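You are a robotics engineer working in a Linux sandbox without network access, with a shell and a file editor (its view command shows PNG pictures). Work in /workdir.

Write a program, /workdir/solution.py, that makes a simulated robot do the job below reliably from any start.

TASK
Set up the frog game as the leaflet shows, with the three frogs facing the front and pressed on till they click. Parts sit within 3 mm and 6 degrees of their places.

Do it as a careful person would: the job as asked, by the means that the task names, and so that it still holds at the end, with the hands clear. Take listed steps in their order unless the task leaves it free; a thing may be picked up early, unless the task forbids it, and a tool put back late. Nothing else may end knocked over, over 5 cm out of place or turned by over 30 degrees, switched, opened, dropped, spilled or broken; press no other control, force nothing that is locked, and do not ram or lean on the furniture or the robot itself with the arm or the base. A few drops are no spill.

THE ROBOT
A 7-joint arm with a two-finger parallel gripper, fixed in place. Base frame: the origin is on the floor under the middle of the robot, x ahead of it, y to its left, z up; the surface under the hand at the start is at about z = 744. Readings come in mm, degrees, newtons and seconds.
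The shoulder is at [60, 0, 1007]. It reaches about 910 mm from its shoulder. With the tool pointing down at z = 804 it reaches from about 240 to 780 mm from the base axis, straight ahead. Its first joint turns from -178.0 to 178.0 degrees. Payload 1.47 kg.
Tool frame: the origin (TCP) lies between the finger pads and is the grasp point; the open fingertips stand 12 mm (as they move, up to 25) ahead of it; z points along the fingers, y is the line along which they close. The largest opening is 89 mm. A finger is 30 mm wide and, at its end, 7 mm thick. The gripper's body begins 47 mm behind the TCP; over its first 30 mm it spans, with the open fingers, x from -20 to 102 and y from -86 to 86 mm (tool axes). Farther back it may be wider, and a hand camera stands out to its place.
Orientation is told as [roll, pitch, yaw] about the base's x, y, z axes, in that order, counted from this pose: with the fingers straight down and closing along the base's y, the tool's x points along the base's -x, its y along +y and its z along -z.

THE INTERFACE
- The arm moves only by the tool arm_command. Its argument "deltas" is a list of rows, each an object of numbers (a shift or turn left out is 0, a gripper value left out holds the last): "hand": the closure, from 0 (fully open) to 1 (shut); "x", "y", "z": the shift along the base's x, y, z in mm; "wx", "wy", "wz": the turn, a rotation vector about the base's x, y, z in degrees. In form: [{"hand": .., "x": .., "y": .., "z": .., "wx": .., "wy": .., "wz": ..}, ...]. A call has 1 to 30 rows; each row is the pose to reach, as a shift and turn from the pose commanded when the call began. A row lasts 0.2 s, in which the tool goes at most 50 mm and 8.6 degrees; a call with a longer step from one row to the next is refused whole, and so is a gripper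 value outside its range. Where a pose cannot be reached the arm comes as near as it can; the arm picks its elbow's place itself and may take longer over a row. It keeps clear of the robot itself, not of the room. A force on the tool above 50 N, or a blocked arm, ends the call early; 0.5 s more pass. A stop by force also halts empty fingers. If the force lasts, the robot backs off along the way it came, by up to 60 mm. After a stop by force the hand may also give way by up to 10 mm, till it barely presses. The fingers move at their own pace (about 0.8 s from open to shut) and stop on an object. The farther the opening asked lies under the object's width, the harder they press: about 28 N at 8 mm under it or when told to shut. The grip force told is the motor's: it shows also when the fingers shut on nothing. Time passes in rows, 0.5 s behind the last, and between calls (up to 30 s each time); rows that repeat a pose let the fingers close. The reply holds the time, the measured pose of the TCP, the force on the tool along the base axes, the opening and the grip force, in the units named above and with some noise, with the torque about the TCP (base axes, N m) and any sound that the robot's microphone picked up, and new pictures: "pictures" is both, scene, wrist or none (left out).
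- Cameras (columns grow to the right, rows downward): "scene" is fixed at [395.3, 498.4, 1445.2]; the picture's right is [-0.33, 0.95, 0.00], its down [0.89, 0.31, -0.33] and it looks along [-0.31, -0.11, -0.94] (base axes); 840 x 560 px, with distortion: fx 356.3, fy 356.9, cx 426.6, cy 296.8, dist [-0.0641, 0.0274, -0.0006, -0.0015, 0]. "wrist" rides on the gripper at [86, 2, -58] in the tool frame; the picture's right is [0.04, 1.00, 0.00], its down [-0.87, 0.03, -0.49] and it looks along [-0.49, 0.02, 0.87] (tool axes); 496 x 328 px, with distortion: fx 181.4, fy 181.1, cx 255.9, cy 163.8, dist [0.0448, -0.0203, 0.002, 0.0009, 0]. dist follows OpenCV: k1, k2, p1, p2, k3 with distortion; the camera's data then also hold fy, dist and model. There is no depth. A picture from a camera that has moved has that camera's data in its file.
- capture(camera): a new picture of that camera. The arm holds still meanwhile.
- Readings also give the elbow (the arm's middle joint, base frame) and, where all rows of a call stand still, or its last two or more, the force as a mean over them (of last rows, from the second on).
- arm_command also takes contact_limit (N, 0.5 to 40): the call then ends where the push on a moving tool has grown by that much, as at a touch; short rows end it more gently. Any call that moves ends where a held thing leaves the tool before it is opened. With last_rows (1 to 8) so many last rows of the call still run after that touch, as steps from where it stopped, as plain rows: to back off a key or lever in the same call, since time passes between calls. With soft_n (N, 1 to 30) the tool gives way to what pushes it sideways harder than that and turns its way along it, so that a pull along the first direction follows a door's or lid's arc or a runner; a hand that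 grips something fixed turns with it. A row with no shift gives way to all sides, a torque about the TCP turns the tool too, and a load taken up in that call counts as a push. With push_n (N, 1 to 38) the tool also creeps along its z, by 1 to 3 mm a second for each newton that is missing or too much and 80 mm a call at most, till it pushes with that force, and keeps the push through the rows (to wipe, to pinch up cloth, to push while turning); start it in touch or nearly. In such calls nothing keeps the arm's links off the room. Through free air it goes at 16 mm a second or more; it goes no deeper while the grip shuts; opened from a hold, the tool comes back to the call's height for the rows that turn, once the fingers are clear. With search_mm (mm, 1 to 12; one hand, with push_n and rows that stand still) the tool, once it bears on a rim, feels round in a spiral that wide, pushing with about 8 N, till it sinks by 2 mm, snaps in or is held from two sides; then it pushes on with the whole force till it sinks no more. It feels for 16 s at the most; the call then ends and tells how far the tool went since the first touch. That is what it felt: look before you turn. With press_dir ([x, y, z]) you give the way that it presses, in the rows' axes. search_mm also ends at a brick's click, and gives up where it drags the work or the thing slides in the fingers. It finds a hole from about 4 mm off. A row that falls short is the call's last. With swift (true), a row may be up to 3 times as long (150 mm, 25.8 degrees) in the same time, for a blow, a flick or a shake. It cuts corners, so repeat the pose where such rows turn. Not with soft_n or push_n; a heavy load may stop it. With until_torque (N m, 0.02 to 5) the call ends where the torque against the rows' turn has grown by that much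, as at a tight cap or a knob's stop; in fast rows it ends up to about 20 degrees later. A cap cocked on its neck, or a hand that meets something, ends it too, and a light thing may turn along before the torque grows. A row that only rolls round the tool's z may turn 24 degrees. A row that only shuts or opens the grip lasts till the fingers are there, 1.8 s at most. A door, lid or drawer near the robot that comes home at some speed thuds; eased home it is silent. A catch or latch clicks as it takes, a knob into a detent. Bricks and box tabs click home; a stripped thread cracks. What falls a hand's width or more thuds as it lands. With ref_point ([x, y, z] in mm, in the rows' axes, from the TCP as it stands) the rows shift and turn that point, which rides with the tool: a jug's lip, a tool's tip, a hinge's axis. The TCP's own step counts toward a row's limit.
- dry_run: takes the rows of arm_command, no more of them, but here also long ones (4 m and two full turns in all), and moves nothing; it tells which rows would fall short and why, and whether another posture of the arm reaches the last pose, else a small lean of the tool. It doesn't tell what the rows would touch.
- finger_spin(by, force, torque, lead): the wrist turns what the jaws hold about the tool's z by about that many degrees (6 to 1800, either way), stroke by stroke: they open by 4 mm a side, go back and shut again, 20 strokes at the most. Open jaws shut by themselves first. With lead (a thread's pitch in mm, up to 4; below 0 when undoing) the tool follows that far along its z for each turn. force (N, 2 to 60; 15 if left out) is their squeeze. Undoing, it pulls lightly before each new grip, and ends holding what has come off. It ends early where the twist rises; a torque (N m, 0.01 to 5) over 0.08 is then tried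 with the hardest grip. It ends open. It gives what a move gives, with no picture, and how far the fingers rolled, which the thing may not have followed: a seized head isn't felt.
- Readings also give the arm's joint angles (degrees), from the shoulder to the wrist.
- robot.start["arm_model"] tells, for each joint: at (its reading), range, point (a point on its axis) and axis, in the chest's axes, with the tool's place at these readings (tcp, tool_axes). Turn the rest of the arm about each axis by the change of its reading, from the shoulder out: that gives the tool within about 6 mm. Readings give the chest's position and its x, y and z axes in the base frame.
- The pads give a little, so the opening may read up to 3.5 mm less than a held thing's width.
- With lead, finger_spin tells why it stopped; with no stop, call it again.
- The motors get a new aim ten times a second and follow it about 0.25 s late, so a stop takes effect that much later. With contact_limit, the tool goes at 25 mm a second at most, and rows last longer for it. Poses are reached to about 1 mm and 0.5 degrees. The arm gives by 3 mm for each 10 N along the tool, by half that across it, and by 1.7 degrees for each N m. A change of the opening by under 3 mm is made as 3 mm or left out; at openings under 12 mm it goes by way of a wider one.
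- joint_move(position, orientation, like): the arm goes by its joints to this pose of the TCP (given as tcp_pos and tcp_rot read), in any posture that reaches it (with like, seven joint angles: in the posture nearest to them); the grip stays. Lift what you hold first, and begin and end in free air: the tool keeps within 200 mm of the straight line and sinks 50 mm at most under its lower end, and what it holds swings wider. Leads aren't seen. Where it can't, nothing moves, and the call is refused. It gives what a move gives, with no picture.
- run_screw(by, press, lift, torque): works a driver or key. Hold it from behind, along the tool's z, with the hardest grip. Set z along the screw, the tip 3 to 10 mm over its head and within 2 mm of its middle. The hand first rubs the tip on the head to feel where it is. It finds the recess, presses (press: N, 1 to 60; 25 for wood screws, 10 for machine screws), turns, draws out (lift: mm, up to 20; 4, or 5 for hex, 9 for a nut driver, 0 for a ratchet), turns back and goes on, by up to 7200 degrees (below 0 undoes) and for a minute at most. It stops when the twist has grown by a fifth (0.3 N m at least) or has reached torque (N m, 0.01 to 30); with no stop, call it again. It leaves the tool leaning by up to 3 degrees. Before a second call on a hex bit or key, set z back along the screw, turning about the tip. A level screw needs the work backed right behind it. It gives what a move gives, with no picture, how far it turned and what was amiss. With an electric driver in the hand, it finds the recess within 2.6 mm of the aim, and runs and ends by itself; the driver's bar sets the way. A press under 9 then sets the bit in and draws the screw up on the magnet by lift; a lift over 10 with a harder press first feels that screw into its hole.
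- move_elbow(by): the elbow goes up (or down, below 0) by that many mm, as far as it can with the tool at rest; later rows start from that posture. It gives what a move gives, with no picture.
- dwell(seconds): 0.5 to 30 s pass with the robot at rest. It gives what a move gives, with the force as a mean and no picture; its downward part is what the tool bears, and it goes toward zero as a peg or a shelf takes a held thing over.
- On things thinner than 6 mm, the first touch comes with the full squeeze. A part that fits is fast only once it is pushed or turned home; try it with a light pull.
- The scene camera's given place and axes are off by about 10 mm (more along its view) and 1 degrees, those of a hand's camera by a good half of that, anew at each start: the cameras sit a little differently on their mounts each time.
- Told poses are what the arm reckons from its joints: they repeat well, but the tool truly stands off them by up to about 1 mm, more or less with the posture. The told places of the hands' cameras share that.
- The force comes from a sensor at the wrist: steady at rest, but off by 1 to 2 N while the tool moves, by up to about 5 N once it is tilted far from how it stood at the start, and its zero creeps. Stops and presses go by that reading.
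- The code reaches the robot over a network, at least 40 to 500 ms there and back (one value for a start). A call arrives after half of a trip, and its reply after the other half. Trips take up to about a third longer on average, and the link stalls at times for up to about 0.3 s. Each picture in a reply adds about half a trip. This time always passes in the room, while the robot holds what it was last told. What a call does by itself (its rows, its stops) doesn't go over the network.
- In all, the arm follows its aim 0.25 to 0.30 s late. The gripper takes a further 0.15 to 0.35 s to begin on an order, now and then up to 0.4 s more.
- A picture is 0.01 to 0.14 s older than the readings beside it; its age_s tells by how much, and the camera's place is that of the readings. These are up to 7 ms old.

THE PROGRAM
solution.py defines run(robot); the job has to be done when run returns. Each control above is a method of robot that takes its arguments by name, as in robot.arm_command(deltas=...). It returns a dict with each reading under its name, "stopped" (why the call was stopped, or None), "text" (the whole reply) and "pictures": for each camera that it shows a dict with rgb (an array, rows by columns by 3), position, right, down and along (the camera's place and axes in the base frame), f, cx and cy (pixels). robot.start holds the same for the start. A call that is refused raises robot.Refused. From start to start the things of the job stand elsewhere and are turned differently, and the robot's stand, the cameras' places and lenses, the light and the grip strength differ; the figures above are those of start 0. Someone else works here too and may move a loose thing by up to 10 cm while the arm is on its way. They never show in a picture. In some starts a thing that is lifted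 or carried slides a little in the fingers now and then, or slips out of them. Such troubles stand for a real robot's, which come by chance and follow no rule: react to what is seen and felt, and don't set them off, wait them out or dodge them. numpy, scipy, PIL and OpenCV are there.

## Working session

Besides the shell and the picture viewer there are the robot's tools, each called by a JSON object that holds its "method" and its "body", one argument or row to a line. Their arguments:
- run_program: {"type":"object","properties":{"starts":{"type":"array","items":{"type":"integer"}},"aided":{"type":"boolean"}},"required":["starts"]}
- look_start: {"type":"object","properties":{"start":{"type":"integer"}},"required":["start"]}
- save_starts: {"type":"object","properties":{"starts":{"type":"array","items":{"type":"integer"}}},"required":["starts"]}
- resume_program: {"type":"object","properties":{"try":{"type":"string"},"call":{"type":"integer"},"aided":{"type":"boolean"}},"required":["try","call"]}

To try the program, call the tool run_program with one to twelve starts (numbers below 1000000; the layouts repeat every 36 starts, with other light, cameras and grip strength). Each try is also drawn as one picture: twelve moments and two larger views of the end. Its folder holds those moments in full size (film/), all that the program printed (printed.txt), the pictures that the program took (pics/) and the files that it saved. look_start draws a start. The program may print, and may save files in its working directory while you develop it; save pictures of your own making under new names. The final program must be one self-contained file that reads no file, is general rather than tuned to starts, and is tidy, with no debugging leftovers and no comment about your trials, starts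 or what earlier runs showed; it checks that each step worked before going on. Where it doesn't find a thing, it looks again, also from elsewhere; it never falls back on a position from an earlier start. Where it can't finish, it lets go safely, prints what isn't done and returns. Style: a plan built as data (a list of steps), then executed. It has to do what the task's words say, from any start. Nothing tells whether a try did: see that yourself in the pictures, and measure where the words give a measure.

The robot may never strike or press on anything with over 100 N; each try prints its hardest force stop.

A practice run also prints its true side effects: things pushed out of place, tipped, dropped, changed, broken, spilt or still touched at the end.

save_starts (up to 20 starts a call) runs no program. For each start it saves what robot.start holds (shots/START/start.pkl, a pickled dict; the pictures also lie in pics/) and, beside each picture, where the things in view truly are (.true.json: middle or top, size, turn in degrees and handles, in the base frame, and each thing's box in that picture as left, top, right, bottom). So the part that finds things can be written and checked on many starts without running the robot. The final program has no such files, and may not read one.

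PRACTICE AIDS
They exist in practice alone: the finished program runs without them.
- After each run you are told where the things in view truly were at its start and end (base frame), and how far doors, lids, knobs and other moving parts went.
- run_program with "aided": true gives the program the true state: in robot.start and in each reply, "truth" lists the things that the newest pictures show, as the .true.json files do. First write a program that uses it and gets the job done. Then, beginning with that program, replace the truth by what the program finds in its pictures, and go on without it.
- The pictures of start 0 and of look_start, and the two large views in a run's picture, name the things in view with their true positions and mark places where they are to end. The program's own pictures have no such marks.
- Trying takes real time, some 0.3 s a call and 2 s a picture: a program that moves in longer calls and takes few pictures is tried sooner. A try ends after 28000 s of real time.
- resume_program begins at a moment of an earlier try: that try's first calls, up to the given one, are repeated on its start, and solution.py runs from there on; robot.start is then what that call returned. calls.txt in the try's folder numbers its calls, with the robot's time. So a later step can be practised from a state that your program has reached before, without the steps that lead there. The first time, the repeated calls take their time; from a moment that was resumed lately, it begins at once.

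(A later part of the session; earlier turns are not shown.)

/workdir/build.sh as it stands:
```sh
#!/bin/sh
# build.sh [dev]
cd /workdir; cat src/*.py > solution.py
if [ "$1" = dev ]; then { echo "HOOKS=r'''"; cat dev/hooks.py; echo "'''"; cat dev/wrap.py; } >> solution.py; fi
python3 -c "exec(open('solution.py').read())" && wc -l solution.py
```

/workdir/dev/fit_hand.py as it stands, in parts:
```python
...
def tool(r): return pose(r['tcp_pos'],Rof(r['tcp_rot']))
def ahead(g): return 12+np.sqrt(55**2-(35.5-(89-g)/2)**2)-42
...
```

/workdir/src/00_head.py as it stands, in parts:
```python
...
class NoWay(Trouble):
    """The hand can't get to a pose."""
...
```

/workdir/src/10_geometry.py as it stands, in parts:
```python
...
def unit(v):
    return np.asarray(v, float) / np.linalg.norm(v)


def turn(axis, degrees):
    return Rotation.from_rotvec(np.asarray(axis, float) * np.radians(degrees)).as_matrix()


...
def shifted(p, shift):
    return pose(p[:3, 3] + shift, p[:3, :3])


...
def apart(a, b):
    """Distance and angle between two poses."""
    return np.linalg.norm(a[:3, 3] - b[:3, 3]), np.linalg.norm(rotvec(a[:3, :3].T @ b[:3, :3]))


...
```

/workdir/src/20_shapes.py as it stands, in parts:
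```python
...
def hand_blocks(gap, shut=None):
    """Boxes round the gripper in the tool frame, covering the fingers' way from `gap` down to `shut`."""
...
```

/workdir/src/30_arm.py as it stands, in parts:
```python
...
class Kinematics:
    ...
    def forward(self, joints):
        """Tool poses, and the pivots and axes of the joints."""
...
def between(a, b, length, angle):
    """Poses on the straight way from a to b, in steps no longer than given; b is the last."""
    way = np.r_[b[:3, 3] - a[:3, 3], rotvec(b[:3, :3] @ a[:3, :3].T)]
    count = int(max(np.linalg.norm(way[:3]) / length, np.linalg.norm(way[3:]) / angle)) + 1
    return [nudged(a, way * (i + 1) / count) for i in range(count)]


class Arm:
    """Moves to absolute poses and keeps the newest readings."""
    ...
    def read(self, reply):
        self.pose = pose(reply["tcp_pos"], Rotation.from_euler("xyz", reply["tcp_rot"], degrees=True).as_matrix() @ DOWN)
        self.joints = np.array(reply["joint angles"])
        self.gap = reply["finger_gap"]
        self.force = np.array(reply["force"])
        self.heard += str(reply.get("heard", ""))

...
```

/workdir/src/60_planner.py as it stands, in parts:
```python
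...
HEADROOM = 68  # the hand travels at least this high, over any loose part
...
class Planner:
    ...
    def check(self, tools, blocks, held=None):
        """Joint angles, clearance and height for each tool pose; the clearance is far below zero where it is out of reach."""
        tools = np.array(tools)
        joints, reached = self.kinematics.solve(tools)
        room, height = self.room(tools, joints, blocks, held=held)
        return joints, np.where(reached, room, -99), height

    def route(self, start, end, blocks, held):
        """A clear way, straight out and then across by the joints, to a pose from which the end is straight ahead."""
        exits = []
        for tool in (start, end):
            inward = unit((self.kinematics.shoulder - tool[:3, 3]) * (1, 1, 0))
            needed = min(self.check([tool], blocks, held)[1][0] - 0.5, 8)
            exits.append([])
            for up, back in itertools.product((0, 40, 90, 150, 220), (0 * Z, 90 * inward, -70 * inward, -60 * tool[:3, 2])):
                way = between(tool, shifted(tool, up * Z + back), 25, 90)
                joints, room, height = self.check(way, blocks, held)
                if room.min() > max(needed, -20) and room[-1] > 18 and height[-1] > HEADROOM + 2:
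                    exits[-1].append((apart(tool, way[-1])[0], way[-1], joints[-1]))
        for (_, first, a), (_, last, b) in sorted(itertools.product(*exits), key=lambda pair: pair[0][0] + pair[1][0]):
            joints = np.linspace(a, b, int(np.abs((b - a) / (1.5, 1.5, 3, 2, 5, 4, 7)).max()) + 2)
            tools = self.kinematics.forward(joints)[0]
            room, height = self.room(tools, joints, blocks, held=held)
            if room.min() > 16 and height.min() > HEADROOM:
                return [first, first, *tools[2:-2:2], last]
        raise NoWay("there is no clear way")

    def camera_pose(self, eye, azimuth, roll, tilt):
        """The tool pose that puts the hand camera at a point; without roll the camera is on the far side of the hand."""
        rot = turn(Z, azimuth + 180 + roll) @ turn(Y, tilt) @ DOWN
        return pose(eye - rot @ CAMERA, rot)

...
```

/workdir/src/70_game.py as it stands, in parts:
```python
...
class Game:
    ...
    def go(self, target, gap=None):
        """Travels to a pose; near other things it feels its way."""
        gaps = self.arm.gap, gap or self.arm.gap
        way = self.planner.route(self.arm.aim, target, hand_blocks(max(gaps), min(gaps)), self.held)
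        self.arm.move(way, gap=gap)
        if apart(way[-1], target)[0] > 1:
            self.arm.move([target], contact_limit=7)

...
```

{"method": "run_program", "body": {
  "starts": [138],
  "aided": true
}}

```text
start 138: the program crashed; ended at 0 s after 0 calls; force stops 0; side effects: none; picture: runs/014_start138/film.png
truly, at the start (base frame, mm): yellow back board middle [115.0, 687.0, 808.0], turned -145.0 degrees; blue side board middle [85.0, 733.0, 789.0], turned 35.0 degrees; blue side board middle [54.0, 778.0, 789.0], turned 35.0 degrees; red paddle wheel middle [288.0, 336.0, 754.0], turned -178.0 degrees; white arch middle [586.0, 177.0, 776.0], turned 132.0 degrees; white arch middle [620.0, 208.0, 776.0], turned 132.0 degrees; gold throwing ring middle [470.0, 347.0, 746.0], turned -118.0 degrees; gold throwing ring middle [621.0, 537.0, 746.0], turned 164.0 degrees; silver throwing ring middle [532.0, 164.0, 746.0], turned -105.0 degrees; silver throwing ring middle [585.0, 324.0, 746.0], turned 167.0 degrees; large gold frog middle [658.0, 382.0, 770.0], turned -59.0 degrees; small green frog middle [585.0, 415.0, 764.0], turned -19.0 degrees; small green frog middle [696.0, 321.0, 764.0], turned 44.0 degrees; arch holder middle [603.0, 192.0, 750.0], turned -48.0 degrees
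truly, at the end (base frame, mm): yellow back board middle [115.0, 687.0, 808.0], turned -145.0 degrees; blue side board middle [85.0, 733.0, 789.0], turned 35.0 degrees; blue side board middle [54.0, 778.0, 789.0], turned 35.0 degrees; red paddle wheel middle [288.0, 336.0, 754.0], turned -178.0 degrees; white arch middle [586.0, 177.0, 776.0], turned 132.0 degrees; white arch middle [620.0, 208.0, 776.0], turned 132.0 degrees; gold throwing ring middle [470.0, 347.0, 746.0], turned -118.0 degrees; gold throwing ring middle [621.0, 537.0, 746.0], turned 164.0 degrees; silver throwing ring middle [532.0, 164.0, 746.0], turned -105.0 degrees; silver throwing ring middle [585.0, 324.0, 746.0], turned 167.0 degrees; large gold frog middle [658.0, 382.0, 770.0], turned -59.0 degrees; small green frog middle [585.0, 415.0, 764.0], turned -19.0 degrees; small green frog middle [696.0, 321.0, 764.0], turned 44.0 degrees; arch holder middle [603.0, 192.0, 750.0], turned -48.0 degrees
Traceback (most recent call last):
  File "solution.py", line 1437, in run
    try: _run(_R)
         ~~~~^^^^
  File "solution.py", line 1341, in run
    game.get_bearings()
    ~~~~~~~~~~~~~~~~~^^
  File "solution.py", line 1430, in <lambda>
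    orig=getattr(cls,name); setattr(cls,name,lambda s,*a,**k:f(functools.partial(orig,s),s,*a,**k))
                                                             ~^^^^^^^^^^^^^^^^^^^^^^^^^^^^^^^^^^^^
  File "<string>", line 4, in _
  File "solution.py", line 1145, in get_bearings
    raise Trouble("the game's base is not to be seen")
<run_path>.Trouble: the game's base is not to be seen
```

```bash
cd /workdir && cat > dev/t_v.py <<'E'
from dev.lib import *
st=pickle.load(open('shots/30/start.pkl','rb'))
class R: start=st
P=Planner(st); A=Arm(R)
t=P.camera_pose(P.kinematics.shoulder*(1,1,0)+turn(Z,45)@(500,0,1144),45,0,20)
print(P.check([A.aim,t],hand_blocks(89,89)))
print(P.route(A.aim,t,hand_blocks(89,89),None))
E
python3 -m dev.t_v 2>&1 | tail -12
```

```text
       [   0.99,    0.07,    0.16,  330.41],
       [   0.14,    0.16,   -0.98, 1074.44],
       [   0.  ,    0.  ,    0.  ,    1.  ]]), array([[   0.15,    0.97,    0.18,  377.57],
       [   0.97,   -0.18,    0.18,  324.5 ],
       [   0.21,    0.15,   -0.97, 1070.62],
       [   0.  ,    0.  ,    0.  ,    1.  ]]), array([[   0.37,    0.91,    0.2 ,  374.38],
       [   0.89,   -0.41,    0.21,  318.45],
       [   0.27,    0.1 ,   -0.96, 1066.41],
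       [   0.  ,    0.  ,    0.  ,    1.  ]]), array([[   0.66,    0.71,    0.24,  369.21],
       [   0.66,   -0.71,    0.24,  309.11],
       [   0.34,    0.  ,   -0.94, 1059.4 ],
       [   0.  ,    0.  ,    0.  ,    1.  ]])]
```

```bash
cd /workdir && sed -i "s#^st=.*#st=pickle.load(open('runs/014_start138/rec.pkl','rb'))['start']; print(st['text'],st['arm_model']['range'])#" dev/t_v.py && python3 -m dev.t_v 2>&1 | head -24; cat runs/014_start138/dev.txt | head -5; python3 - <<'E'
import pickle
for s in range(36): print([round(a) for a in pickle.load(open(f'/workdir/shots/{s}/start.pkl','rb'))['joint angles']],end=' ')
E
```

```text
Traceback (most recent call last):
  File "/workdir/dev/t_v.py", line 7, in <module>
    print(P.route(A.aim,t,hand_blocks(89,89),None))
          ~~~~~~~^^^^^^^^^^^^^^^^^^^^^^^^^^^^^^^^^
  File "/workdir/src/60_planner.py", line 94, in route
    raise NoWay("there is no clear way")
dev.lib.NoWay: there is no clear way
t: 0.0
tcp_pos: [395.9, 102.2, 1044.7]
tcp_rot: [0.0, 0.0, -0.1]
force: [0.0, 0.0, 0.0]
ft_torque: [0.0, 0.0, 0.0]
finger_gap: 88.8
gripper_force: 0.0
joint angles: [64.3, -32.8, -36.6, 127.4, -19.1, 80.5, -144.4]
elbow: [35.0, -125.1, 1276.1]
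chest position: [0.1, -0.0, 1006.9]
chest axes: [[1.0, -0.0004, 0.0], [0.0004, 1.0, 0.0], [0.0, 0.0, 1.0]] [[-175.0, 175.0], [-116.0, 118.0], [-175.0, 175.0], [-3.0, 181.0], [-175.0, 175.0], [-95.0, 178.0], [-175.0, 175.0]]
(array([[  16.94,  -24.96,    0.  ,  128.23,   -0.  ,   76.73, -162.96],
       [  45.01,  -23.43,    0.  ,  131.3 ,   -0.01,   52.14,    0.02]]), array([-99,  30]), array([198.69, 209.84]))
[0] Traceback (most recent call last):
  File "solution.py", line 1437, in run
    try: _run(_R)
         ~~~~^^^^
  File "solution.py", line 1341, in run
[95, -16, 1, 121, 0, 74, -84] [78, -47, -48, 118, -33, 97, -143] [60, -33, -30, 122, -16, 88, -145] [69, -36, -34, 120, -19, 90, -140] [88, -7, 2, 111, 0, 76, -90] [48, 2, 0, 99, 0, 79, -132] [88, -40, -61, 123, -35, 82, -140] [68, -36, -35, 120, -20, 91, -142] [47, 2, 0, 100, 0, 78, -133] [71, -8, 1, 117, 0, 71, -108] [48, -2, 1, 94, 0, 88, -132] [92, -22, 0, 122, 0, 80, -88] [-64, 2, -1, 107, 0, 72, 114] [46, -14, -8, 110, -2, 84, -142] [86, 8, 0, 90, 0, 83, -94] [76, -43, -57, 111, -35, 95, -155] [48, -8, 2, 99, 0, 89, -130] [70, -35, -34, 121, -19, 89, -138] [-99, -70, 44, 123, 45, 112, 120] [75, -14, 1, 118, 0, 75, -105] [56, -30, 0, 129, 0, 81, -124] [67, -11, 1, 112, 0, 79, -113] [49, -14, -14, 116, -3, 77, -143] [50, -27, 0, 132, 0, 76, -129] [-30, -5, 2, 109, 0, 76, 152] [65, -16, -31, 121, -8, 73, -143] [38, 2, 3, 108, 0, 70, -139] [80, -45, -47, 114, -32, 98, -143] [70, -37, -36, 127, -21, 85, -138] [46, -10, 3, 104, 0, 86, -132] [46, 3, 1, 94, 0, 84, -133] [89, -41, -54, 124, -32, 84, -134] [-84, -42, 41, 116, 26, 97, 132] [88, -35, -69, 112, -33, 84, -152] [78, 8, 0, 93, 0, 80, -102] [71, -8, 1, 110, 0, 78, -108] 
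```

```bash
cd /workdir && python3 - <<'E'
from dev.ed import sub
s=open('src/60_planner.py').read()
a=s.index('    def route('); b=s.index('    def camera_pose')
s=s[:a]+'''    def exits(self, tool, blocks, held):
        """Straight ways from a pose into free air, as (length, last pose, its joint angles)."""
        inward = unit((self.kinematics.shoulder - tool[:3, 3]) * (1, 1, 0))
        needed = np.clip(self.check([tool], blocks, held)[1][0] - 0.5, -20, 8)
        ways = [between(tool, shifted(tool, up * Z + back), 25, 90)
                for up in (0, 40, 90, 150, 220) for back in (0 * Z, 90 * inward, -70 * inward, -60 * tool[:3, 2])]
        results = (np.split(column, np.cumsum([len(way) for way in ways])) for column in self.check(np.concatenate(ways), blocks, held))
        return [(apart(tool, way[-1])[0], way[-1], joints[-1]) for way, joints, room, height in zip(ways, *results)
                if room.min() > needed and room[-1] > 18 and height[-1] > HEADROOM + 2]

    def route(self, start, joints_now, end, blocks, held):
        """A clear way, straight out and then across by the joints, to a pose from which the end is straight ahead."""
        pairs = itertools.product([(-1, start, joints_now)] + self.exits(start, blocks, held), self.exits(end, blocks, held))
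        for (_, first, a), (_, last, b) in sorted(pairs, key=lambda pair: pair[0][0] + pair[1][0]):
            joints = np.linspace(a, b, int(np.abs((b - a) / (1.5, 1.5, 3, 2, 5, 4, 7)).max()) + 2)
            tools = self.kinematics.forward(joints)[0]
            room, height = self.room(tools, joints, blocks, held=held)
            if room.min() > 16 and height.min() > HEADROOM:
                return [first, first, *tools[2:-2:2], last]
        raise NoWay("there is no clear way")

'''+s[b:]
open('src/60_planner.py','w').write(s)
sub('src/70_game.py',("self.planner.route(self.arm.aim, target,","self.planner.route(self.arm.aim, self.arm.joints, target,"))
E
./build.sh dev
```

```text
1442 solution.py
```

{"method": "run_program", "body": {
  "starts": [138],
  "aided": true
}}

```text
start 138: the program ran to its end; ended at 4718 s after 1787 calls; force stops 1, the hardest at 53 N; side effects: none; picture: runs/015_start138/film.png
truly, at the start (base frame, mm): yellow back board middle [115.0, 687.0, 808.0], turned -145.0 degrees; blue side board middle [85.0, 733.0, 789.0], turned 35.0 degrees; blue side board middle [54.0, 778.0, 789.0], turned 35.0 degrees; red paddle wheel middle [288.0, 336.0, 754.0], turned -178.0 degrees; white arch middle [586.0, 177.0, 776.0], turned 132.0 degrees; white arch middle [620.0, 208.0, 776.0], turned 132.0 degrees; gold throwing ring middle [470.0, 347.0, 746.0], turned -118.0 degrees; gold throwing ring middle [621.0, 537.0, 746.0], turned 164.0 degrees; silver throwing ring middle [532.0, 164.0, 746.0], turned -105.0 degrees; silver throwing ring middle [585.0, 324.0, 746.0], turned 167.0 degrees; large gold frog middle [658.0, 382.0, 770.0], turned -59.0 degrees; small green frog middle [585.0, 415.0,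 764.0], turned -19.0 degrees; small green frog middle [696.0, 321.0, 764.0], turned 44.0 degrees; arch holder middle [603.0, 192.0, 750.0], turned -48.0 degrees
truly, at the end (base frame, mm): yellow back board middle [115.0, 687.0, 808.0], turned -145.0 degrees; blue side board middle [85.0, 733.0, 789.0], turned 35.0 degrees; blue side board middle [528.0, 548.0, 836.0], turned 65.0 degrees; red paddle wheel middle [290.0, 336.0, 754.0], turned -179.0 degrees; white arch middle [575.0, 173.0, 776.0], turned 132.0 degrees; white arch middle [576.0, 489.0, 826.0], turned 155.0 degrees; gold throwing ring middle [516.0, 445.0, 814.0], turned -57.0 degrees; silver throwing ring middle [532.0, 164.0, 746.0], turned -105.0 degrees; silver throwing ring middle [709.0, 355.0, 822.0], turned 138.0 degrees; large gold frog middle [769.0, 317.0, 770.0], turned -28.0 degrees; small green frog middle [599.0, 557.0, 833.0], turned -24.0 degrees; slotted board holder middle [84.0, 732.0, 750.0], turned -55.0 degrees
e right: it slipped out of the fingers
gold frog in the middle: the gold frog is not where it was
green frog on the left: a move ended early: stopped in row 2: the force on the tool changed by as much as was asked; the commanded pose now lies on the row's line, as far along as the tool got
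green frog on the right: a move ended early: stopped in row 3: the force on the tool changed by as much as was asked; the commanded pose now lies on the row's line, as far along as the tool got
gold frog in the middle: the fingers can't get at the gold frog
paddle wheel in its cradle: the paddle wheel does not go in
paddle wheel in its cradle: the paddle wheel does not go in
paddle wheel in its cradle: the paddle wheel does not go in
paddle wheel in its cradle: the paddle wheel does not go in
arch on the left: the arch is not where it was
arch on the right: the arch is not where it was
arch on the left: the arch is not where it was
arch on the right: the arch is not where it was
arch on the right: the arch does not go in
arch on the right: the arch does not go in
upper gold ring on the left post: the gold ring is not where it was
lower silver ring on the right post: the silver ring does not go in
upper gold ring on the left post: the gold ring is not where it was
lower silver ring on the right post: the fingers can't get at the silver ring
upper gold ring on the left post: no gold ring is to be seen
lower silver ring on the right post: the fingers can't get at the silver ring
upper gold ring on the left post: the gold ring is not where it was
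lower silver ring on the right post: the fingers can't get at the silver ring
back board: the fingers can't get at the back board
back board: the back board is not where it was
back board: the back board is not where it was
back board: the fingers can't get at the back board
side board on the left: the side board is not where it was
side board on the right: the side board is not where it was
side board on the left: the side board is not where it was
side board on the right: the fingers can't get at the side board
side board on the left: the side board is not where it was
side board on the right: the fingers can't get at the side board
side board on the right: the fingers can't get at the side board
Not done: green frog on the left, green frog on the right, gold frog in the middle, paddle wheel in its cradle, arch on the right, upper gold ring on the left post, lower silver ring on the right post, back board, side board on the right
```

```bash
cd /workdir; wc runs/015_start138/dev.txt; tail -1 runs/015_start138/dev.txt; head -110 runs/015_start138/dev.txt | cut -c1-210
```

```text
 1188 18132 97808 runs/015_start138/dev.txt
[1787] END real 4915s cpu 648s
[21]   POSTURE [ 21. -15.   0. 134.  -0.  56.   0.] [ 51. -18. -28. 134. -10.  57.   8.]
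[23]   POSTURE [ -4. -15.   0. 134.  -0.  56.   0.] [ 38. -20. -38. 134. -15.  58.  12.]
[25]   POSTURE [  3.  11.   0. 112.  -0.  34.   0.] [ 38.  14. -37. 112.  15.  36. -10.]
[27]   POSTURE [ 23.  11.   0. 112.  -0.  34.   0.] [ 48.  13. -27. 112.  10.  34.  -6.]
[29]   POSTURE [ 43.  11.   0. 112.  -0.  34.   0.] [ 62.  12. -20. 112.   8.  34.  -5.]
[34]   hunt back board [115. 687. 811.] yaw35 up 0.90 
[34]   hunt side board [ 63. 784. 787.] yaw35 up 0.97 
[34]   hunt side board [ 94. 739. 787.] yaw35 up 0.82 
[34]   hunt gold frog [660. 382. 760.] yaw-60 up 0.75 
[34]   hunt arch [586. 177. 784.] yaw-48 up 1.12 
[34]   hunt arch [620. 207. 784.] yaw132 up 1.07 
[34]   hunt green frog [586. 416. 756.] yaw-19 up 0.74 
[34]   hunt green frog [695. 322. 756.] yaw44 up 0.73 
[34]   hunt paddle wheel [288. 336. 754.] yaw-178 up 0.81 
[34]   hunt gold ring [471. 346. 745.] yaw-6 up 0.88 
[34]   hunt gold ring [622. 537. 745.] yaw-5 up 0.81 
[34]   hunt silver ring [532. 164. 745.] yaw-4 up 0.93 
[34]   hunt silver ring [585. 324. 745.] yaw1 up 0.86 
[34] STOCK 16 views; missing []
[34] base base [346. 513. 807.] yaw-4 up s 0.948 table 740.3 mount [ 3.2 -4.1 -2.8 -0.6 -0.5 -0.1]
[34] == green frog on the left
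[35]   POSTURE [29. 48.  0. 67. -3. 61. 33.] [ 43.  50. -23.  66.  17.  62.  24.]
[37]   POSTURE [ 22.  50.   0.  64.  16.  60. 108.] [ 37.  54. -28.  62.  39.  67.  99.]
[38]   hunt green frog [695. 322. 756.] yaw45 up 0.70 <err [-0.2  0.1] top-0.6 y0.6 t0/0>
[38]   pick cost 3.0 lean 0>0 axis x final True width 32.8 gap 46.8
[42]   fit/pick 1 [ 0.  -0.5  0.  -0.  -0.  -0.1] agree 0.92 fill 0.90 <err [-0.2  0.1] top-0.6 y0.6 t0/0> <err [ 0.1 -0.3] top-0.6 y0.5 t0/0>
[44]   closed: off [ 0.3  0.  -0.2 -0.1  0.  -0. ] gap 32.9 F [-0.1 -0.3  0.3]
[45]   held gap 21.6
[47]   fit/check_hold 1 [ 0.7  0.1 -0.7  0.2  0.  -0. ] agree 0.24 fill -0.61 <err [0.7 0.2] top20.6 y-1.4 t0/0> <err [1.4 0.3] top19.8 y-1.4 t0/0>
[50]     {} stop: None | heard snap   F [-5.1, -14.5, 32.2]
[52]     {'contact_limit': 4} stop: stopped in row 2: the force on the tool passed its limit at 53 N (the readings are from af | heard None   F [-1.5, -3.5, 2.8]
[53]     {'push_n': 8, 'search_mm': 6} stop: stopped in row 3: it sank and bears again, or is held from two sides; the commanded pose i | heard None  [-0.3, -1.3, 0.3] F [-1.2, -2.6, 1.2]
[56]   fit/check_hold 1 [ 0.7  0.1 -0.8  0.1  0.  -0. ] agree 0.33 fill -0.59 <err [ 0.8 -0.3] top21.1 y-1.2 t1/0> <err [ 1.5 -0.3] top20.2 y-1.2 t1/0>
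[61]     {'contact_limit': 4} stop: stopped in row 3: the force on the tool changed by as much as was asked; the commanded pos | heard None   F [-2.3, -8.0, -1.8]
[62]     {'push_n': 8, 'search_mm': 6} stop: stopped in row 3: the held thing left the tool; the commanded pose is now the measured one | heard None  [-0.2, -0.2, 1.9] F [-2.8, 0.6, 1.1]
[62] TROUBLE it slipped out of the fingers
[67]   hunt green frog [271. 566. 822.] yaw-3 up 0.79 <err [-0.6 -0.6] top-0.3 y-0.0 t0/0>
[67] == green frog on the right
[71]   hunt green frog [272. 566. 822.] yaw-3 up 0.72 <err [-0.3 -0.1] top-0.2 y-0.3 t0/0>
[71]   pick cost 3.1 lean 0>0 axis x final True width 32.8 gap 46.8
[74]   fit/pick 1 [ 0.4 -0.2  0.  -0.   0.   0.2] agree 0.98 fill 0.82 <err [-0.3 -0.1] top-0.2 y-0.3 t0/0> <err [ 0.  -0.4] top-0.2 y-0.1 t0/0>
[76]   closed: off [-0.2  0.1 -0.5  0.1  0.  -0.1] gap 32.9 F [-0.3 -0.6  0.8]
[78]   held gap 33.1
[79]     {} stop: stopped in row 9: the held thing left the tool; the commanded pose is now the measured one | heard None   F [0.1, -0.1, 0.3]
[79] TROUBLE it slipped out of the fingers
[84]   hunt green frog [419. 573. 822.] yaw-12 up 0.75 <err [-0.1 -0.4] top-0.1 y-0.3 t0/0>
[84] == gold frog in the middle
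[88]   hunt gold frog [663. 379. 760.] yaw-55 up 0.43 <err [0.8 0.1] top-0.2 y0.6 t0/0> | gold frog [608. 478. 760.] yaw160 up 0.00  | gold frog [526. 415. 761.] yaw-88 up[ 0.  -0.8 -0.6] 0.00 
[88]   pick cost 3.7 lean 0>0 axis x final True width 45.5 gap 59.5
[91]   fit/pick 1 [ 0.1 -0.5  0.1  0.  -0.  -0.3] agree 0.79 fill 0.84 <err [0.8 0.1] top-0.2 y0.6 t0/0> <err [ 0.4 -0.4] top-0.1 y0.3 t0/0>
[92]     {'contact_limit': 4} stop: stopped in row 1: the force on the tool changed by as much as was asked; the commanded pos | heard None   F [-0.1, -0.9, 0.9]
[92] TROUBLE a move ended early: stopped in row 1: the force on the tool changed by as much as was asked; the commanded pose now lies on the row's line, as far along as the tool got
[93] == green frog on the left
[97]   hunt 
[97] TROUBLE the green frog is not where it was
[98] == green frog on the right
[99]   POSTURE [106. -17.   0. 131.  -0.  61.   0.] [ 81. -18.  23. 131.   8.  61.  -7.]
[107]   POSTURE [  6. -17.   0. 131.  -0.  61.   0.] [ 28. -18. -20. 131.  -7.  61.   6.]
[117]   POSTURE [106.  10.   0. 110.  -0.  38.   0.] [ 85.  11.  22. 110.  -7.  38.   4.]
[124]   fit/track_base 4 [-1.9  1.5  0.  -0.  -0.   0.3] agree 0.16 fill -0.43 <err [-139.8   -0.1] top-34.4 y7.3 t0/0> <err [-141.6    1.5] top-34.4 y7.6 t0/0>
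[124]   fit/track_base 4 [-1.  -0.4  0.  -0.  -0.  -1.1] agree 0.99 fill 0.77 <err [ 1.7 -0.2] top-34.4 y1.0 t0/0> <err [ 0.6 -0.4] top-34.2 y-0.1 t0/0>
[124]   hunt back board [115. 687. 811.] yaw-145 up 1.01 
[124]   hunt side board [ 63. 785. 787.] yaw35 up 1.01 
[124]   hunt side board [ 95. 739. 787.] yaw34 up 0.71 
[124]   hunt gold frog [663. 379. 760.] yaw-55 up 0.69 
[124]   hunt arch [586. 177. 784.] yaw-48 up 1.07 
[124]   hunt arch [620. 207. 784.] yaw-48 up 1.07 
[124]   hunt green frog [420. 576. 822.] yaw-11 up 0.63 
[124]   hunt green frog [649. 427. 755.] yaw-23 up 0.59 
[124]   hunt paddle wheel [287. 336. 754.] yaw-178 up 0.75 
[124]   hunt gold ring [470. 346. 745.] yaw-2 up 0.92 
[124]   hunt gold ring [672. 521. 745.] yaw0 up 0.89 
[124]   hunt silver ring [532. 164. 745.] yaw-2 up 0.94 
[124]   hunt silver ring [585. 323. 745.] yaw0 up 0.88 
[124] STOCK 13 views; missing []
[127]   POSTURE [ 77.  34.   0.  93. -55.  57. 112.] [104.  40. -36.  95. -31.  46. 100.]
[128]   hunt green frog [420. 576. 822.] yaw-10 up 0.77 <err [ 0.8 -0.3] top0.0 y-0.1 t0/0>
[128]   pick cost 5.1 lean 15>15 axis x final True width 32.8 gap 46.8
[131]   fit/pick 1 [-0.  -0.2  0.  -0.   0.  -0.2] agree 0.99 fill 0.80 <err [ 0.8 -0.3] top0.0 y-0.1 t0/0> <err [ 0.7 -0.5] top0.0 y-0.4 t0/0>
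[133]   closed: off [ 0.7 -0.1 -0.1  0.   0.4 -0.1] gap 32.9 F [-0.5 -0.2  0.1]
[137]   held gap 33.1
[138]     {} stop: stopped in row 9: the held thing left the tool; the commanded pose is now the measured one | heard None   F [-0.4, -0.4, 0.1]
[138] TROUBLE it slipped out of the fingers
[143]   hunt green frog [509. 582. 822.] yaw-19 up 0.71 <err [-0.1  0.3] top0.1 y0.2 t0/0>
[147]   hunt green frog [509. 581. 822.] yaw-19 up 0.75 <err [0.1 0.2] top-0.2 y0.5 t0/0>
[147] == gold frog in the middle
[151]   POSTURE [ 27.  49.   0.  64.  15.  61. 108.] [ 40.  52. -24.  62.  36.  66. 100.]
[152]   hunt gold frog [553. 481. 829.] yaw11 up[-1.  0. -0.] 0.05  | gold frog [680. 482. 761.] yaw-28 up[-0.  -0.8 -0.6] 0.05  | gold frog [542. 567. 827.] yaw27 up 0.00 
[152] TROUBLE the gold frog is not where it was
[153] == green frog on the left
[158]   POSTURE [ 27. -18.   0. 128.  -0.  65.   0.] [ 50. -19. -21. 127.  -7.  66.   6.]
[160]   POSTURE [  2. -18.   0. 128.  -0.  65.   0.] [ 38. -21. -32. 127. -12.  66.  10.]
[162]   POSTURE [-23. -18.   0. 128.  -0.  65.   0.] [ 25. -24. -41. 127. -18.  68.  15.]
[164]   POSTURE [-16.   9.   0. 108.  -0.  42.   0.] [ 27.  12. -46. 107.  13.  43.  -9.]
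[166]   POSTURE [  4.   9.   0. 108.  -0.  42.   0.] [ 37.  10. -35. 108.   9.  42.  -5.]
[168]   POSTURE [ 24.   9.   0. 108.  -0.  42.   0.] [ 46.  10. -24. 107.   6.  42.  -4.]
[179]   fit/track_base 4 [-0.4  0.1  0.   0.  -0.   0.2] agree 0.21 fill -0.23 <err [-79.4   3.6] top-34.4 y8.9 t0/0> <err [-79.8   3.8] top-34.3 y9.1 t0/0>
[179]   fit/track_base 4 [ 0.1  2.5 -0.  -0.   0.   0.3] agree 0.97 fill 0.46 <err [-1.1 -2.5] top-34.4 y0.0 t0/0> <err [-0.1 -0.2] top-34.3 y0.3 t0/0>
[179]   hunt back board [114. 687. 811.] yaw-145 up 0.56 
[179]   hunt side board [ 63. 785. 787.] yaw34 up 1.08 
[179]   hunt side board [ 94. 739. 787.] yaw34 up 0.52 
[179]   hunt gold frog [701. 358. 760.] yaw-33 up 0.55 
[179]   hunt arch [586. 177. 784.] yaw-48 up 1.08 
[179]   hunt arch [620. 207. 784.] yaw132 up 1.02 
[179]   hunt green frog [509. 581. 822.] yaw-19 up 0.58 
[179]   hunt green frog [712. 418. 755.] yaw-18 up 0.46 
[179]   hunt paddle wheel [287. 336. 754.] yaw-178 up 0.84 
[179]   hunt gold ring [470. 346. 745.] yaw-0 up 0.91 
[179]   hunt gold ring [743. 489. 745.] yaw-1 up 0.89 
[179]   hunt silver ring [532. 164. 745.] yaw-1 up 0.94 
```

```bash
cd /workdir
grep -v -e POSTURE runs/015_start138/dev.txt | awk '/== paddle wheel/{f=1} f' | grep -v -P 'hunt [a-z ]+\[[^|<]*$' | grep -v STOCK | sed -e 's/stop: stopped in //; s/the force on the tool changed by as much as was asked; the commanded pos[a-z ]*/TOUCH/; s/| heard None//; s/; the commanded[^|\[]*//' | cut -c1-190 > /tmp/o.txt; wc /tmp/o.txt; head -32 /tmp/o.txt; echo ...; awk '/== arch on the left/{f=1} f' /tmp/o.txt | head -50
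```

```text
  288  4903 27213 /tmp/o.txt
[338] == paddle wheel in its cradle
[365]   fit/track_base 4 [ 0.3 -0.4  0.1  0.   0.1 -0.2] agree 0.65 fill 0.50 <err [-0.4  2.2] top-47.4 y0.9 t0/2> <err [-0.3  1.7] top-47.0 y0.7 t0/2>
[369]   hunt paddle wheel [287. 335. 754.] yaw1 up 0.89 <err [-0.6 -0.7] top-1.1 y-0.6 t0/0>
[369]   pick cost 4.4 lean 15>15 axis y final True width 26.3 gap 40.3
[372]   fit/pick 1 [-0.4  0.1  0.  -0.   0.   0.1] agree 0.95 fill 0.89 <err [-0.6 -0.7] top-1.1 y-0.6 t0/0> <err [-0.9 -0.5] top-1.1 y-0.6 t0/0>
[374]   closed: off [-0.3  0.1 -0.1 -0.1 -0.   0.2] gap 26.4 F [-0.5 -0.6  0.6]
[375]   held gap 26.4
[378]   fit/check_hold 1 [0.  0.  0.2 0.  0.9 0. ] agree 0.75 fill 0.14 <err [ 0.5 -0.4] top-0.9 y-0.4 t0/0> <err [ 0.5 -0.4] top-0.5 y-0.4 t1/0>
[381]     {'contact_limit': 4} row 4: TOUCH   F [-1.2, -0.6, 0.4]
[382]     {'push_n': 8, 'search_mm': 6} row 3: it sank and bears again, or is held from two sides[-2.2, -0.4, -7.9] F [-0.4, -0.3, 0.9]
[384]   fit/check_hold 1 [-0.1 -0.2  0.3  0.   1.   0. ] agree 0.80 fill 0.12 <err [ 0.4 -0.3] top-1.4 y-0.4 t1/1> <err [ 0.6 -0.2] top-0.8 y-0.4 t2/1>
[389]     {'contact_limit': 4} row 4: TOUCH   F [-0.7, -0.8, 0.3]
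[390]     {'push_n': 8, 'search_mm': 6} row 3: it sank and bears again, or is held from two sides[-2.2, -0.2, -7.6] F [-0.7, -0.4, 0.4]
[392]   fit/check_hold 1 [-0.2 -0.2  0.5  0.   1.2  0. ] agree 0.77 fill 0.16 <err [0.3 0. ] top-1.4 y0.4 t1/2> <err [0.6 0.1] top-0.5 y0.4 t2/2>
[397]     {'contact_limit': 4} row 3: TOUCH   F [-1.8, -1.2, 1.0]
[398]     {'push_n': 8, 'search_mm': 6} row 3: it sank and bears again, or is held from two sides[-1.8, 0.8, -6.2] F [-0.8, -0.5, 1.1]
[399] TROUBLE the paddle wheel does not go in
[402]   fit/check_hold 1 [-0.3 -0.2 -0.3  0.   1.3  0. ] agree 0.69 fill 0.89 <err [-0.7  0.2] top-1.1 y0.5 t0/1> <err [-1. -0.] top-1.0 y0.5 t1/1>
[404]     {'contact_limit': 4} row 4: TOUCH   F [-0.7, -0.4, 0.8]
[404]   release: off [ 0.1  0.  -0.6 -0.2 -0.  -0. ] F [-0.7 -0.4  0.8]
[406] == paddle wheel in its cradle
[432]   fit/track_base 4 [-0.2  0.4  0.1  0.   0.   0.1] agree 0.65 fill 0.47 <err [-0.3  1.7] top-47.4 y0.7 t0/2> <err [-0.3  2.2] top-47.0 y0.9 t0/2>
[436]   hunt paddle wheel [288. 335. 754.] yaw1 up 0.85 <err [-0.1  0.2] top-1.2 y0.3 t0/0>
[436]   pick cost 4.4 lean 15>15 axis y final True width 26.3 gap 40.3
[439]   fit/pick 1 [-0.3  0.   0.  -0.   0.  -0. ] agree 0.96 fill 0.89 <err [-0.1  0.2] top-1.2 y0.3 t0/0> <err [-0.5  0.2] top-1.2 y0.3 t0/0>
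[441]   closed: off [ 0.3  0.4 -0.2  0.2  0.2  0. ] gap 26.4 F [-0.4 -0.6  0.4]
[442]   held gap 26.4
[445]   fit/check_hold 1 [ 0.6  0.1  0.4  0.  -0.9  0. ] agree 0.77 fill 0.18 <err [0.2 0. ] top-0.9 y-0.3 t0/0> <err [ 0.8 -0.2] top-0.4 y-0.3 t1/0>
[450]     {'contact_limit': 4} row 4: TOUCH   F [-2.4, -2.0, 1.4]
[451]     {'push_n': 8, 'search_mm': 6} row 3: it sank and bears again, or is held from two sides[-2.0, -0.5, -8.3] F [-1.0, 0.1, 0.7]
[453]   fit/check_hold 1 [ 0.4  0.3  0.6 -0.  -1.1  0. ] agree 0.80 fill 0.18 <err [ 0.4 -0.4] top-0.9 y0.3 t1/2> <err [ 0.8 -0.4] top0.1 y0.3 t2/2>
[458]     {'contact_limit': 4} row 3: TOUCH   F [-1.4, -0.7, 0.3]
...
[621] == arch on the left
[647]   fit/track_base 4 [ 1.1  0.   0.1 -0.  -0.   0.4] agree 0.68 fill 0.45 <err [-0.8  2.2] top-47.4 y0.1 t0/2> <err [0.2 1.8] top-47.2 y0.5 t0/2>
[651] TROUBLE the arch is not where it was
[652] == arch on the right
[679]   fit/track_base 4 [ 0.4 -1.5  0.1  0.   0.  -0.7] agree 0.69 fill 0.65 <err [0.2 1.8] top-47.4 y0.5 t0/2> <err [-0.1  0.2] top-47.2 y-0.2 t0/2>
[679]   hunt 
[683] TROUBLE the arch is not where it was
[684] == arch on the left
[710]   fit/track_base 4 [-0.4  1.4  0.1 -0.  -0.   0.6] agree 0.67 fill 0.48 <err [-0.1  0.2] top-47.4 y-0.2 t0/2> <err [0.2 1.6] top-47.2 y0.4 t0/2>
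[714] TROUBLE the arch is not where it was
[715] == arch on the right
[741]   fit/track_base 4 [-0.1  0.2  0.1 -0.  -0.   0.2] agree 0.68 fill 0.42 <err [0.2 1.6] top-47.4 y0.4 t0/2> <err [0.2 1.9] top-47.2 y0.5 t0/2>
[741]   hunt 
[745] TROUBLE the arch is not where it was
[746] == arch on the left
[772]   fit/track_base 4 [ 0.1  0.4  0.1 -0.   0.   0.1] agree 0.66 fill 0.39 <err [0.2 1.9] top-47.4 y0.5 t0/2> <err [0.5 2.2] top-47.2 y0.6 t0/2>
[776]   hunt arch [620. 207. 784.] yaw-49 up 0.80 <err [ 0.1 -1.1] top0.1 y-0.6 t0/0> | arch [397. 679. 744.] yaw75 up[-0. -1. -0.] 0.00 
[776]   pick cost 3.5 lean 15>15 axis y final True width 7.6 gap 21.6
[779]   fit/pick 1 [-0.2 -0.2 -0.   0.1  0.   0.3] agree 1.00 fill 0.70 <err [ 0.1 -1.1] top0.1 y-0.6 t0/0> <err [-0.2 -1. ] top0.1 y-0.3 t0/0>
[781]   closed: off [-0.   0.7  0.   0.2  0.  -0.1] gap 7.7 F [-1.7 -0.5  0. ]
[782]   held gap 7.7
[785]   fit/check_hold 1 [-0.2 -0.3 -0.8  0.   0.   0. ] agree 1.00 fill 0.97 <err [ 0.4 -0. ] top0.1 y-0.2 t0/0> <err [ 0.1 -0.3] top-0.7 y-0.2 t0/0>
[790]     {'contact_limit': 4} row 4: TOUCH   F [-2.0, -0.8, 0.7]
[791]     {'push_n': 8, 'search_mm': 6} row 3: it sank and bears again, or is held from two sides[-1.6, -2.8, -13.1] F [-2.0, -0.1, 0.2]
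[791]   release: off [ 1.7  2.5 -4.2  0.9  0.3  1.3] F [-2.  -0.1  0.2]
[797]   confirm [ 0.4 -1.4  0.1 -0.  -0.  -1. ] 0.85 fill 0.95 <err [ 1.  -0.9] top-4.4 y-0.4 t0/2>
[797]   fit/_ 2 [ 0.3 -3.2  0.1  0.   0.1 -1.1] agree 0.63 fill 0.38 <err [0.5 2.2] top-47.4 y0.6 t0/2> <err [-0.7 -0.9] top-47.2 y-0.4 t0/2>
[797] == arch on the right
[827]   fit/track_base 4 [ 0.  -0.2  0.1 -0.  -0.  -0.1] agree 0.65 fill 0.44 <err [0.5 2.2] top-47.4 y0.6 t0/2> <err [0.4 1.9] top-47.2 y0.6 t0/2>
[831]   hunt arch [586. 177. 784.] yaw-49 up 0.92 <err [-0.1  0.1] top0.2 y-0.8 t0/0> | arch [631. 420. 810.] yaw-2 up[-0.  1. -0.] 0.33 <err [ 50.6 -68. ] top-42.7 y0.0 t90/2> | arch [379. 
[831]   pick cost 7.9 lean 45>45 axis y final True width 7.6 gap 21.6
[834]   fit/pick 1 [ 0.1  0.2 -0.   0.1  0.   0.4] agree 1.00 fill 0.00 <err [-0.1  0.1] top0.2 y-0.8 t0/0> <err [0.1 0.1] top0.2 y-0.4 t0/0>
[836]   closed: off [-0.6 -0.   0.5 -0.   0.   0.1] gap 7.7 F [-1.7 -1.  -0.5]
[837]   held gap 7.7
[840]   fit/check_hold 1 [-0.1 -0.1  0.6  0.   0.  -0. ] agree 0.86 fill 0.98 <err [ 0.3 -0.1] top-1.3 y0.4 t0/0> <err [ 0.2 -0.1] top-0.7 y0.4 t0/0>
[845]     {'contact_limit': 4} row 3: TOUCH   F [-1.9, -1.3, 0.1]
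[846]     {'push_n': 8, 'search_mm': 6} row 3: it sank and bears again, or is held from two sides[-2.9, -3.4, -13.8] F [-1.2, -1.2, 0.7]
[848]   fit/check_hold 1 [ 0.1 -0.2  0.7  0.  -0.1 -0. ] agree 0.88 fill 0.99 <err [-0.4  0. ] top-2.2 y0.4 t1/2> <err [-0.4 -0.2] top-1.6 y0.4 t1/2>
[853]     {'contact_limit': 4} row 3: TOUCH   F [-1.6, -1.7, 1.7]
[854]     {'push_n': 8, 'search_mm': 6} row 3: it sank and bears again, or is held from two sides[-0.9, -2.4, -12.7] F [-2.4, -0.7, 0.5]
[856]   fit/check_hold 1 [ 0.3 -0.1  0.8  0.  -0.1  0. ] agree 0.84 fill 0.99 <err [-0.1  0.4] top-1.6 y-0.2 t1/1> <err [0.1 0.1] top-0.8 y-0.2 t1/1>
[861]     {'contact_limit': 4} row 3: TOUCH   F [-1.5, -1.3, 1.2]
[862]     {'push_n': 8, 'search_mm': 6} row 3: it sank and bears again, or is held from two sides[-3.7, -0.6, -13.8] F [-1.2, -1.4, 0.5]
[863] TROUBLE the arch does not go in
[866]   fit/check_hold 1 [ 1.3 -0.  -0.2  0.  -0.4 -0. ] agree 0.89 fill 1.00 <err [-0.4  1. ] top-3.2 y0.3 t0/2> <err [ 0.6 -0.1] top-3.4 y0.2 t0/2>
[871]     {'contact_limit': 4} row 5: TOUCH   F [-2.0, -0.9, -0.5]
[872]     {'push_n': 8, 'search_mm': 6} stop: None   [-5.9, -1.2, -2.4] F [-2.0, -7.0, 8.5]
[872]   release: off [-4.3  5.3 -0.3 -0.4  0.4  0.3] F [-2.  -7.   8.5]
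[875] == arch on the right
[908]   fit/track_base 4 [-0.4  0.3  0.1  0.  -0.   0.1] agree 0.67 fill 0.39 <err [0.4 1.9] top-47.4 y0.6 t0/2> <err [0.2 2.4] top-47.2 y0.6 t0/2>
```

```bash
cd /workdir && grep -P '^\[(651|683|714|745)\]   hunt' runs/015_start138/dev.txt | cut -c1-200;  awk '/== lower gold/{f=1} f' /tmp/o.txt | grep -v -e track_base -e 'fit/_' -e TOUCH | cut -c1-150 | head -48; echo; grep -v POSTURE runs/015_start138/dev.txt | awk '/== back board/{f=1} f' | grep -P 'board|fit/(pick|check)|confirm|release|push_n|pick cost' | grep -v == | awk '{c[$1]++; l[NR]=$0; k[NR]=$1} END{for(i=1;i<=NR;i++) if(c[k[i]]<3) print l[i]}' | cut -c1-180 | head -40
```

```text
[651]   hunt arch [620. 207. 784.] yaw132 up 0.00 
[683]   hunt arch [586. 177. 784.] yaw132 up 0.00 
[714]   hunt arch [620. 207. 784.] yaw132 up 0.00 
[745]   hunt arch [586. 177. 784.] yaw131 up 0.00 
[956] == lower gold ring on the left post
[993]   hunt gold ring [470. 346. 745.] yaw-1 up 0.82 <err [ 0.3 -0.6] top-0.4 y0.0 t0/0> | gold ring [594. 482. 811.] yaw-3 up 0.00 
[993]   pick cost 2.7 lean 0>0 axis y final True width 29.4 gap 43.4
[996]   fit/pick 1 [-0.1 -0.4  0.   0.   0.  -0. ] agree 0.90 fill 0.97 <err [ 0.3 -0.6] top-0.4 y0.0 t0/0> <err [ 0.2 -1. ] top-0.4 y0.0 t0/0>
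[998]   closed: off [ 0.3  0.1 -0.2  0.2 -0.  -0.2] gap 29.5 F [-2.6 -1.2  0.8]
[999]   held gap 29.5
[1001]   fit/check_hold 1 [ 0.8  0.2  0.2  0.  -0.3  0. ] agree 0.76 fill 0.49 <err [0.9 0.2] top-0.4 y0.0 t0/0> <err [ 0.5 -0.5] top-0.2 y0.0 t0/0>
[1007]     {'push_n': 8, 'search_mm': 6} row 3: it sank and bears again, or is held from two sides[-3.0, 0.5, -31.9] F [-2.0, -1.3, 0.8]
[1007]   release: off [-0.3 -1.6 -2.1  0.3  1.  -0.1] F [-2.  -1.3  0.8]
[1012]   confirm [-2.  -0.4  0.1  0.  -0.  -0. ] 0.00 fill -0.16 <err [ 0.3 -0.4] top-3.1 y0.0 t0/2>
[1012] == upper gold ring on the left post
[1046]   hunt gold ring [ 30. 625. 745.] yaw2 up 0.04  | gold ring [-35. 716. 745.] yaw0 up 0.00  | gold ring [-118.  749.  745.] yaw2 up 0.00 
[1046] TROUBLE the gold ring is not where it was
[1047] == lower silver ring on the right post
[1077]   hunt silver ring [585. 323. 745.] yaw-1 up 0.76 <err [-0.2 -1. ] top-0.2 y0.0 t0/0> | silver ring [442. 143. 745.] yaw-0 up 0.07  | silver ri
[1077]   pick cost 4.8 lean 15>15 axis y final True width 29.4 gap 43.4
[1080]   fit/pick 1 [ 0.1  0.4 -0.   0.  -0.   0. ] agree 0.75 fill 0.93 <err [-0.2 -1. ] top-0.2 y0.0 t0/0> <err [-0.  -0.5] top-0.2 y0.0 t0/0>
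[1085]   closed: off [ 0.3  0.5 -0.5  0.3 -0.4  0.1] gap 30.0 F [-2.  -1.1  0.7]
[1086]   held gap 30.0
[1088]   fit/check_hold 1 [ 0.3 -0.1  0.  -0.   0.5 -0. ] agree 0.77 fill 0.49 <err [-0.1 -0.4] top-0.5 y0.0 t0/1> <err [ 0.3 -0.4] top-0.5 y0.0 t0/1>
[1094]     {'push_n': 8, 'search_mm': 6} row 3: it sank and bears again, or is held from two sides[-0.5, -3.2, -6.0] F [-4.2, 0.0, 4.4]
[1097]   fit/check_hold 1 [ 1.   0.2 -0.1 -0.   0.6  0. ] agree 0.45 fill 0.43 <err [0.7 0.5] top-7.9 y0.0 t1/35> <err [1.5 1.2] top-7.9 y0.0 t1/35>
[1100]     {'push_n': 8, 'search_mm': 6} row 3: it sank and bears again, or is held from two sides[1.0, -2.0, -6.4] F [-3.7, 0.1, 3.6]
[1103]   fit/check_hold 1 [-0.1 -0.3 -0.1  0.   0.5 -0. ] agree 0.39 fill 0.42 <err [0.3 1.1] top-10.4 y0.0 t1/39> <err [0.4 0.8] top-10.7 y0.0 t1/39>
[1109]     {'push_n': 8, 'search_mm': 6} row 3: it sank and bears again, or is held from two sides[0.5, -1.2, -2.5] F [-1.8, 0.5, 4.0]
[1111] TROUBLE the silver ring does not go in
[1114]   fit/check_hold 1 [ 0.3 -0.2 -0.3  0.   0.6 -0. ] agree 0.46 fill 0.31 <err [0.8 1.4] top-12.1 y0.0 t0/44> <err [1.  1.6] top-12.3 y0.0 t1/44>
[1121]   fit/check_hold 1 [-0.6 -0.1  0.4 -0.   0.3 -0. ] agree 0.43 fill 0.43 <err [0.7 1.5] top-12.1 y0.0 t0/36> <err [0.6 0.9] top-11.7 y0.0 t0/36>
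[1128]   fit/check_hold 1 [-0.7 -0.2  0.4  0.   0.4  0. ] agree 0.40 fill 0.42 <err [0.5 1. ] top-11.7 y0.0 t1/37> <err [0.6 0.3] top-11.2 y0.0 t1/37>
[1134] TROUBLE in recover the silver ring does not go in
[1134] == upper silver ring on the right post
[1168]   hunt silver ring [573. 306. 745.] yaw-4 up 0.79 <err [-0.1 -0.3] top-0.4 y0.0 t0/0> | silver ring [617. 414. 811.] yaw-0 up 0.24  | silver ri
[1168]   pick cost 4.2 lean 15>15 axis y final True width 29.4 gap 43.4
[1171]   fit/pick 1 [-0.1  0.5 -0.   0.  -0.   0. ] agree 0.74 fill 0.96 <err [-0.1 -0.3] top-0.4 y0.0 t0/0> <err [-0.2  0.3] top-0.5 y0.0 t0/0>
[1173]   closed: off [-0.5 -0.3 -0.9 -0.2  0.3 -0.2] gap 28.8 F [-2.3 -1.4  0.7]
[1174]   held gap 28.8
[1176]   fit/check_hold 1 [ 1.2 -0.  -0.   0.   0.5 -0. ] agree 0.80 fill 0.68 <err [ 0.  -1.4] top-0.1 y0.0 t0/0> <err [ 0.6 -0.3] top-0.0 y0.0 t1/0>
[1182]     {'push_n': 8, 'search_mm': 6} row 3: it sank and bears again, or is held from two sides[-5.8, -4.1, -31.2] F [-3.3, -0.6, 3.7]
[1182]   release: off [-4.1 -2.6 -2.1 -1.8  1.8 -0.4] F [-3.3 -0.6  3.7]
[1188]   confirm [-1.4 -2.8  0.1  0.  -0.   0. ] 0.44 fill 0.58 <err [1.3 0.1] top-2.6 y0.0 t0/2>
[1188] == upper gold ring on the left post
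[1222]   hunt gold ring [ 20. 630. 745.] yaw-1 up 0.12  | gold ring [-160.  855.  745.] yaw-0 up 0.00 
[1222] TROUBLE the gold ring is not where it was
[1223] == lower silver ring on the right post
[1253]   hunt silver ring [532. 164. 745.] yaw-2 up 0.80 <err [ 0.1 -0. ] top-0.9 y0.0 t0/0> | silver ring [855. 195. 745.] yaw-1 up 0.18  | silver ri
[1253] TROUBLE the fingers can't get at the silver ring
[1254] == upper gold ring on the left post
[1281] TROUBLE no gold ring is to be seen

[1412]   hunt back board [115. 687. 810.] yaw-145 up 0.78 <err [ 0.  -0.2] top-0.7 y-0.3 t0/0> | back board [601. 722. 744.] yaw-163 up[-0. -1.  0.] 0.00 
[1412] TROUBLE the fingers can't get at the back board
[1444]   hunt back board [144. 626. 744.] yaw-143 up[-0.  1.  0.] 0.06  | back board [ 47. 817. 810.] yaw-122 up 0.00 
[1444] TROUBLE the back board is not where it was
[1477]   hunt back board [158. 765. 744.] yaw165 up[ 0. -1. -0.] 0.02  | back board [529. 824. 810.] yaw152 up 0.00 
[1477] TROUBLE the back board is not where it was
[1508]   hunt back board [115. 687. 810.] yaw-145 up 0.85 <err [0.1 0. ] top-0.7 y-0.3 t0/0> | back board [ -7. 604. 744.] yaw40 up[ 0. -1. -0.] 0.00 
[1508] TROUBLE the fingers can't get at the back board
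[1540]   hunt side board [144. 827. 744.] yaw-150 up[ 0.  1. -0.] 0.00  | side board [-21. 783. 787.] yaw64 up 0.00 
[1540] TROUBLE the side board is not where it was
[1574]   hunt side board [ 63. 785. 787.] yaw35 up 0.14  | side board [ 92. 809. 744.] yaw41 up[ 0.  1. -0.] 0.00 
[1574] TROUBLE the side board is not where it was
[1608]   hunt side board [ 41. 774. 787.] yaw-148 up 0.00 
[1608] TROUBLE the side board is not where it was
[1641]   hunt side board [ 63. 784. 787.] yaw35 up 0.80 <err [-0.2 -0.2] top-0.6 y-0.3 t0/0>
[1641] TROUBLE the fingers can't get at the side board
[1672]   hunt side board [512. 769. 787.] yaw-28 up 0.00 
[1672] TROUBLE the side board is not where it was
[1704]   hunt side board [ 95. 739. 787.] yaw35 up 0.49 <err [ 0.3 -0.1] top-0.6 y-0.4 t0/0>
[1704] TROUBLE the fingers can't get at the side board
[1736]   hunt side board [ 63. 784. 787.] yaw35 up 0.79 <err [-0.2 -0.2] top-0.6 y-0.3 t0/0>
[1736]   pick cost 5.4 lean 30>30 axis y final True width 7.6 gap 21.6
[1739]   fit/pick 1 [ 0.3 -0.   0.  -0.1  0.  -0.1] agree 1.00 fill 0.65 <err [-0.2 -0.2] top-0.6 y-0.3 t0/0> <err [ 0. -0.] top-0.6 y-0.4 t0/0>
[1744]   fit/check_hold 1 [ 0.7  0.1 -0.9  0.   0.8  0.1] agree 0.92 fill 0.88 <err [-0.1 -1.7] top-0.9 y-0.0 t0/0> <err [ 0.2 -0.9] top-2.5 y0.1 t1/0>
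[1750]     {'push_n': 8, 'search_mm': 6} stop: None | heard None  [-6.0, -10.2, -1.2] F [-4.1, -1.9, 11.8]
[1750]   release: off [-10.8  -0.3  -5.    0.5   1.5  -1.5] F [-4.1 -1.9 11.8]
[1756]   confirm [-1.1  0.5  0.2 -0.1  0.2  1. ] 0.36 fill 0.62 <err [5.3 8.2] top-1.2 y-0.9 t0/2>
[1782]   hunt back board [115. 687. 811.] yaw-145 up 0.51 
[1782]   hunt side board [ 94. 739. 787.] yaw35 up 0.30 
[1786]   hunt side board [ 95. 739. 787.] yaw35 up 0.37 <err [ 0.3 -0.2] top-0.6 y-0.4 t0/0> | side board [ 62. 784. 787.] yaw34 up 0.00 
[1786] TROUBLE the fingers can't get at the side board
```

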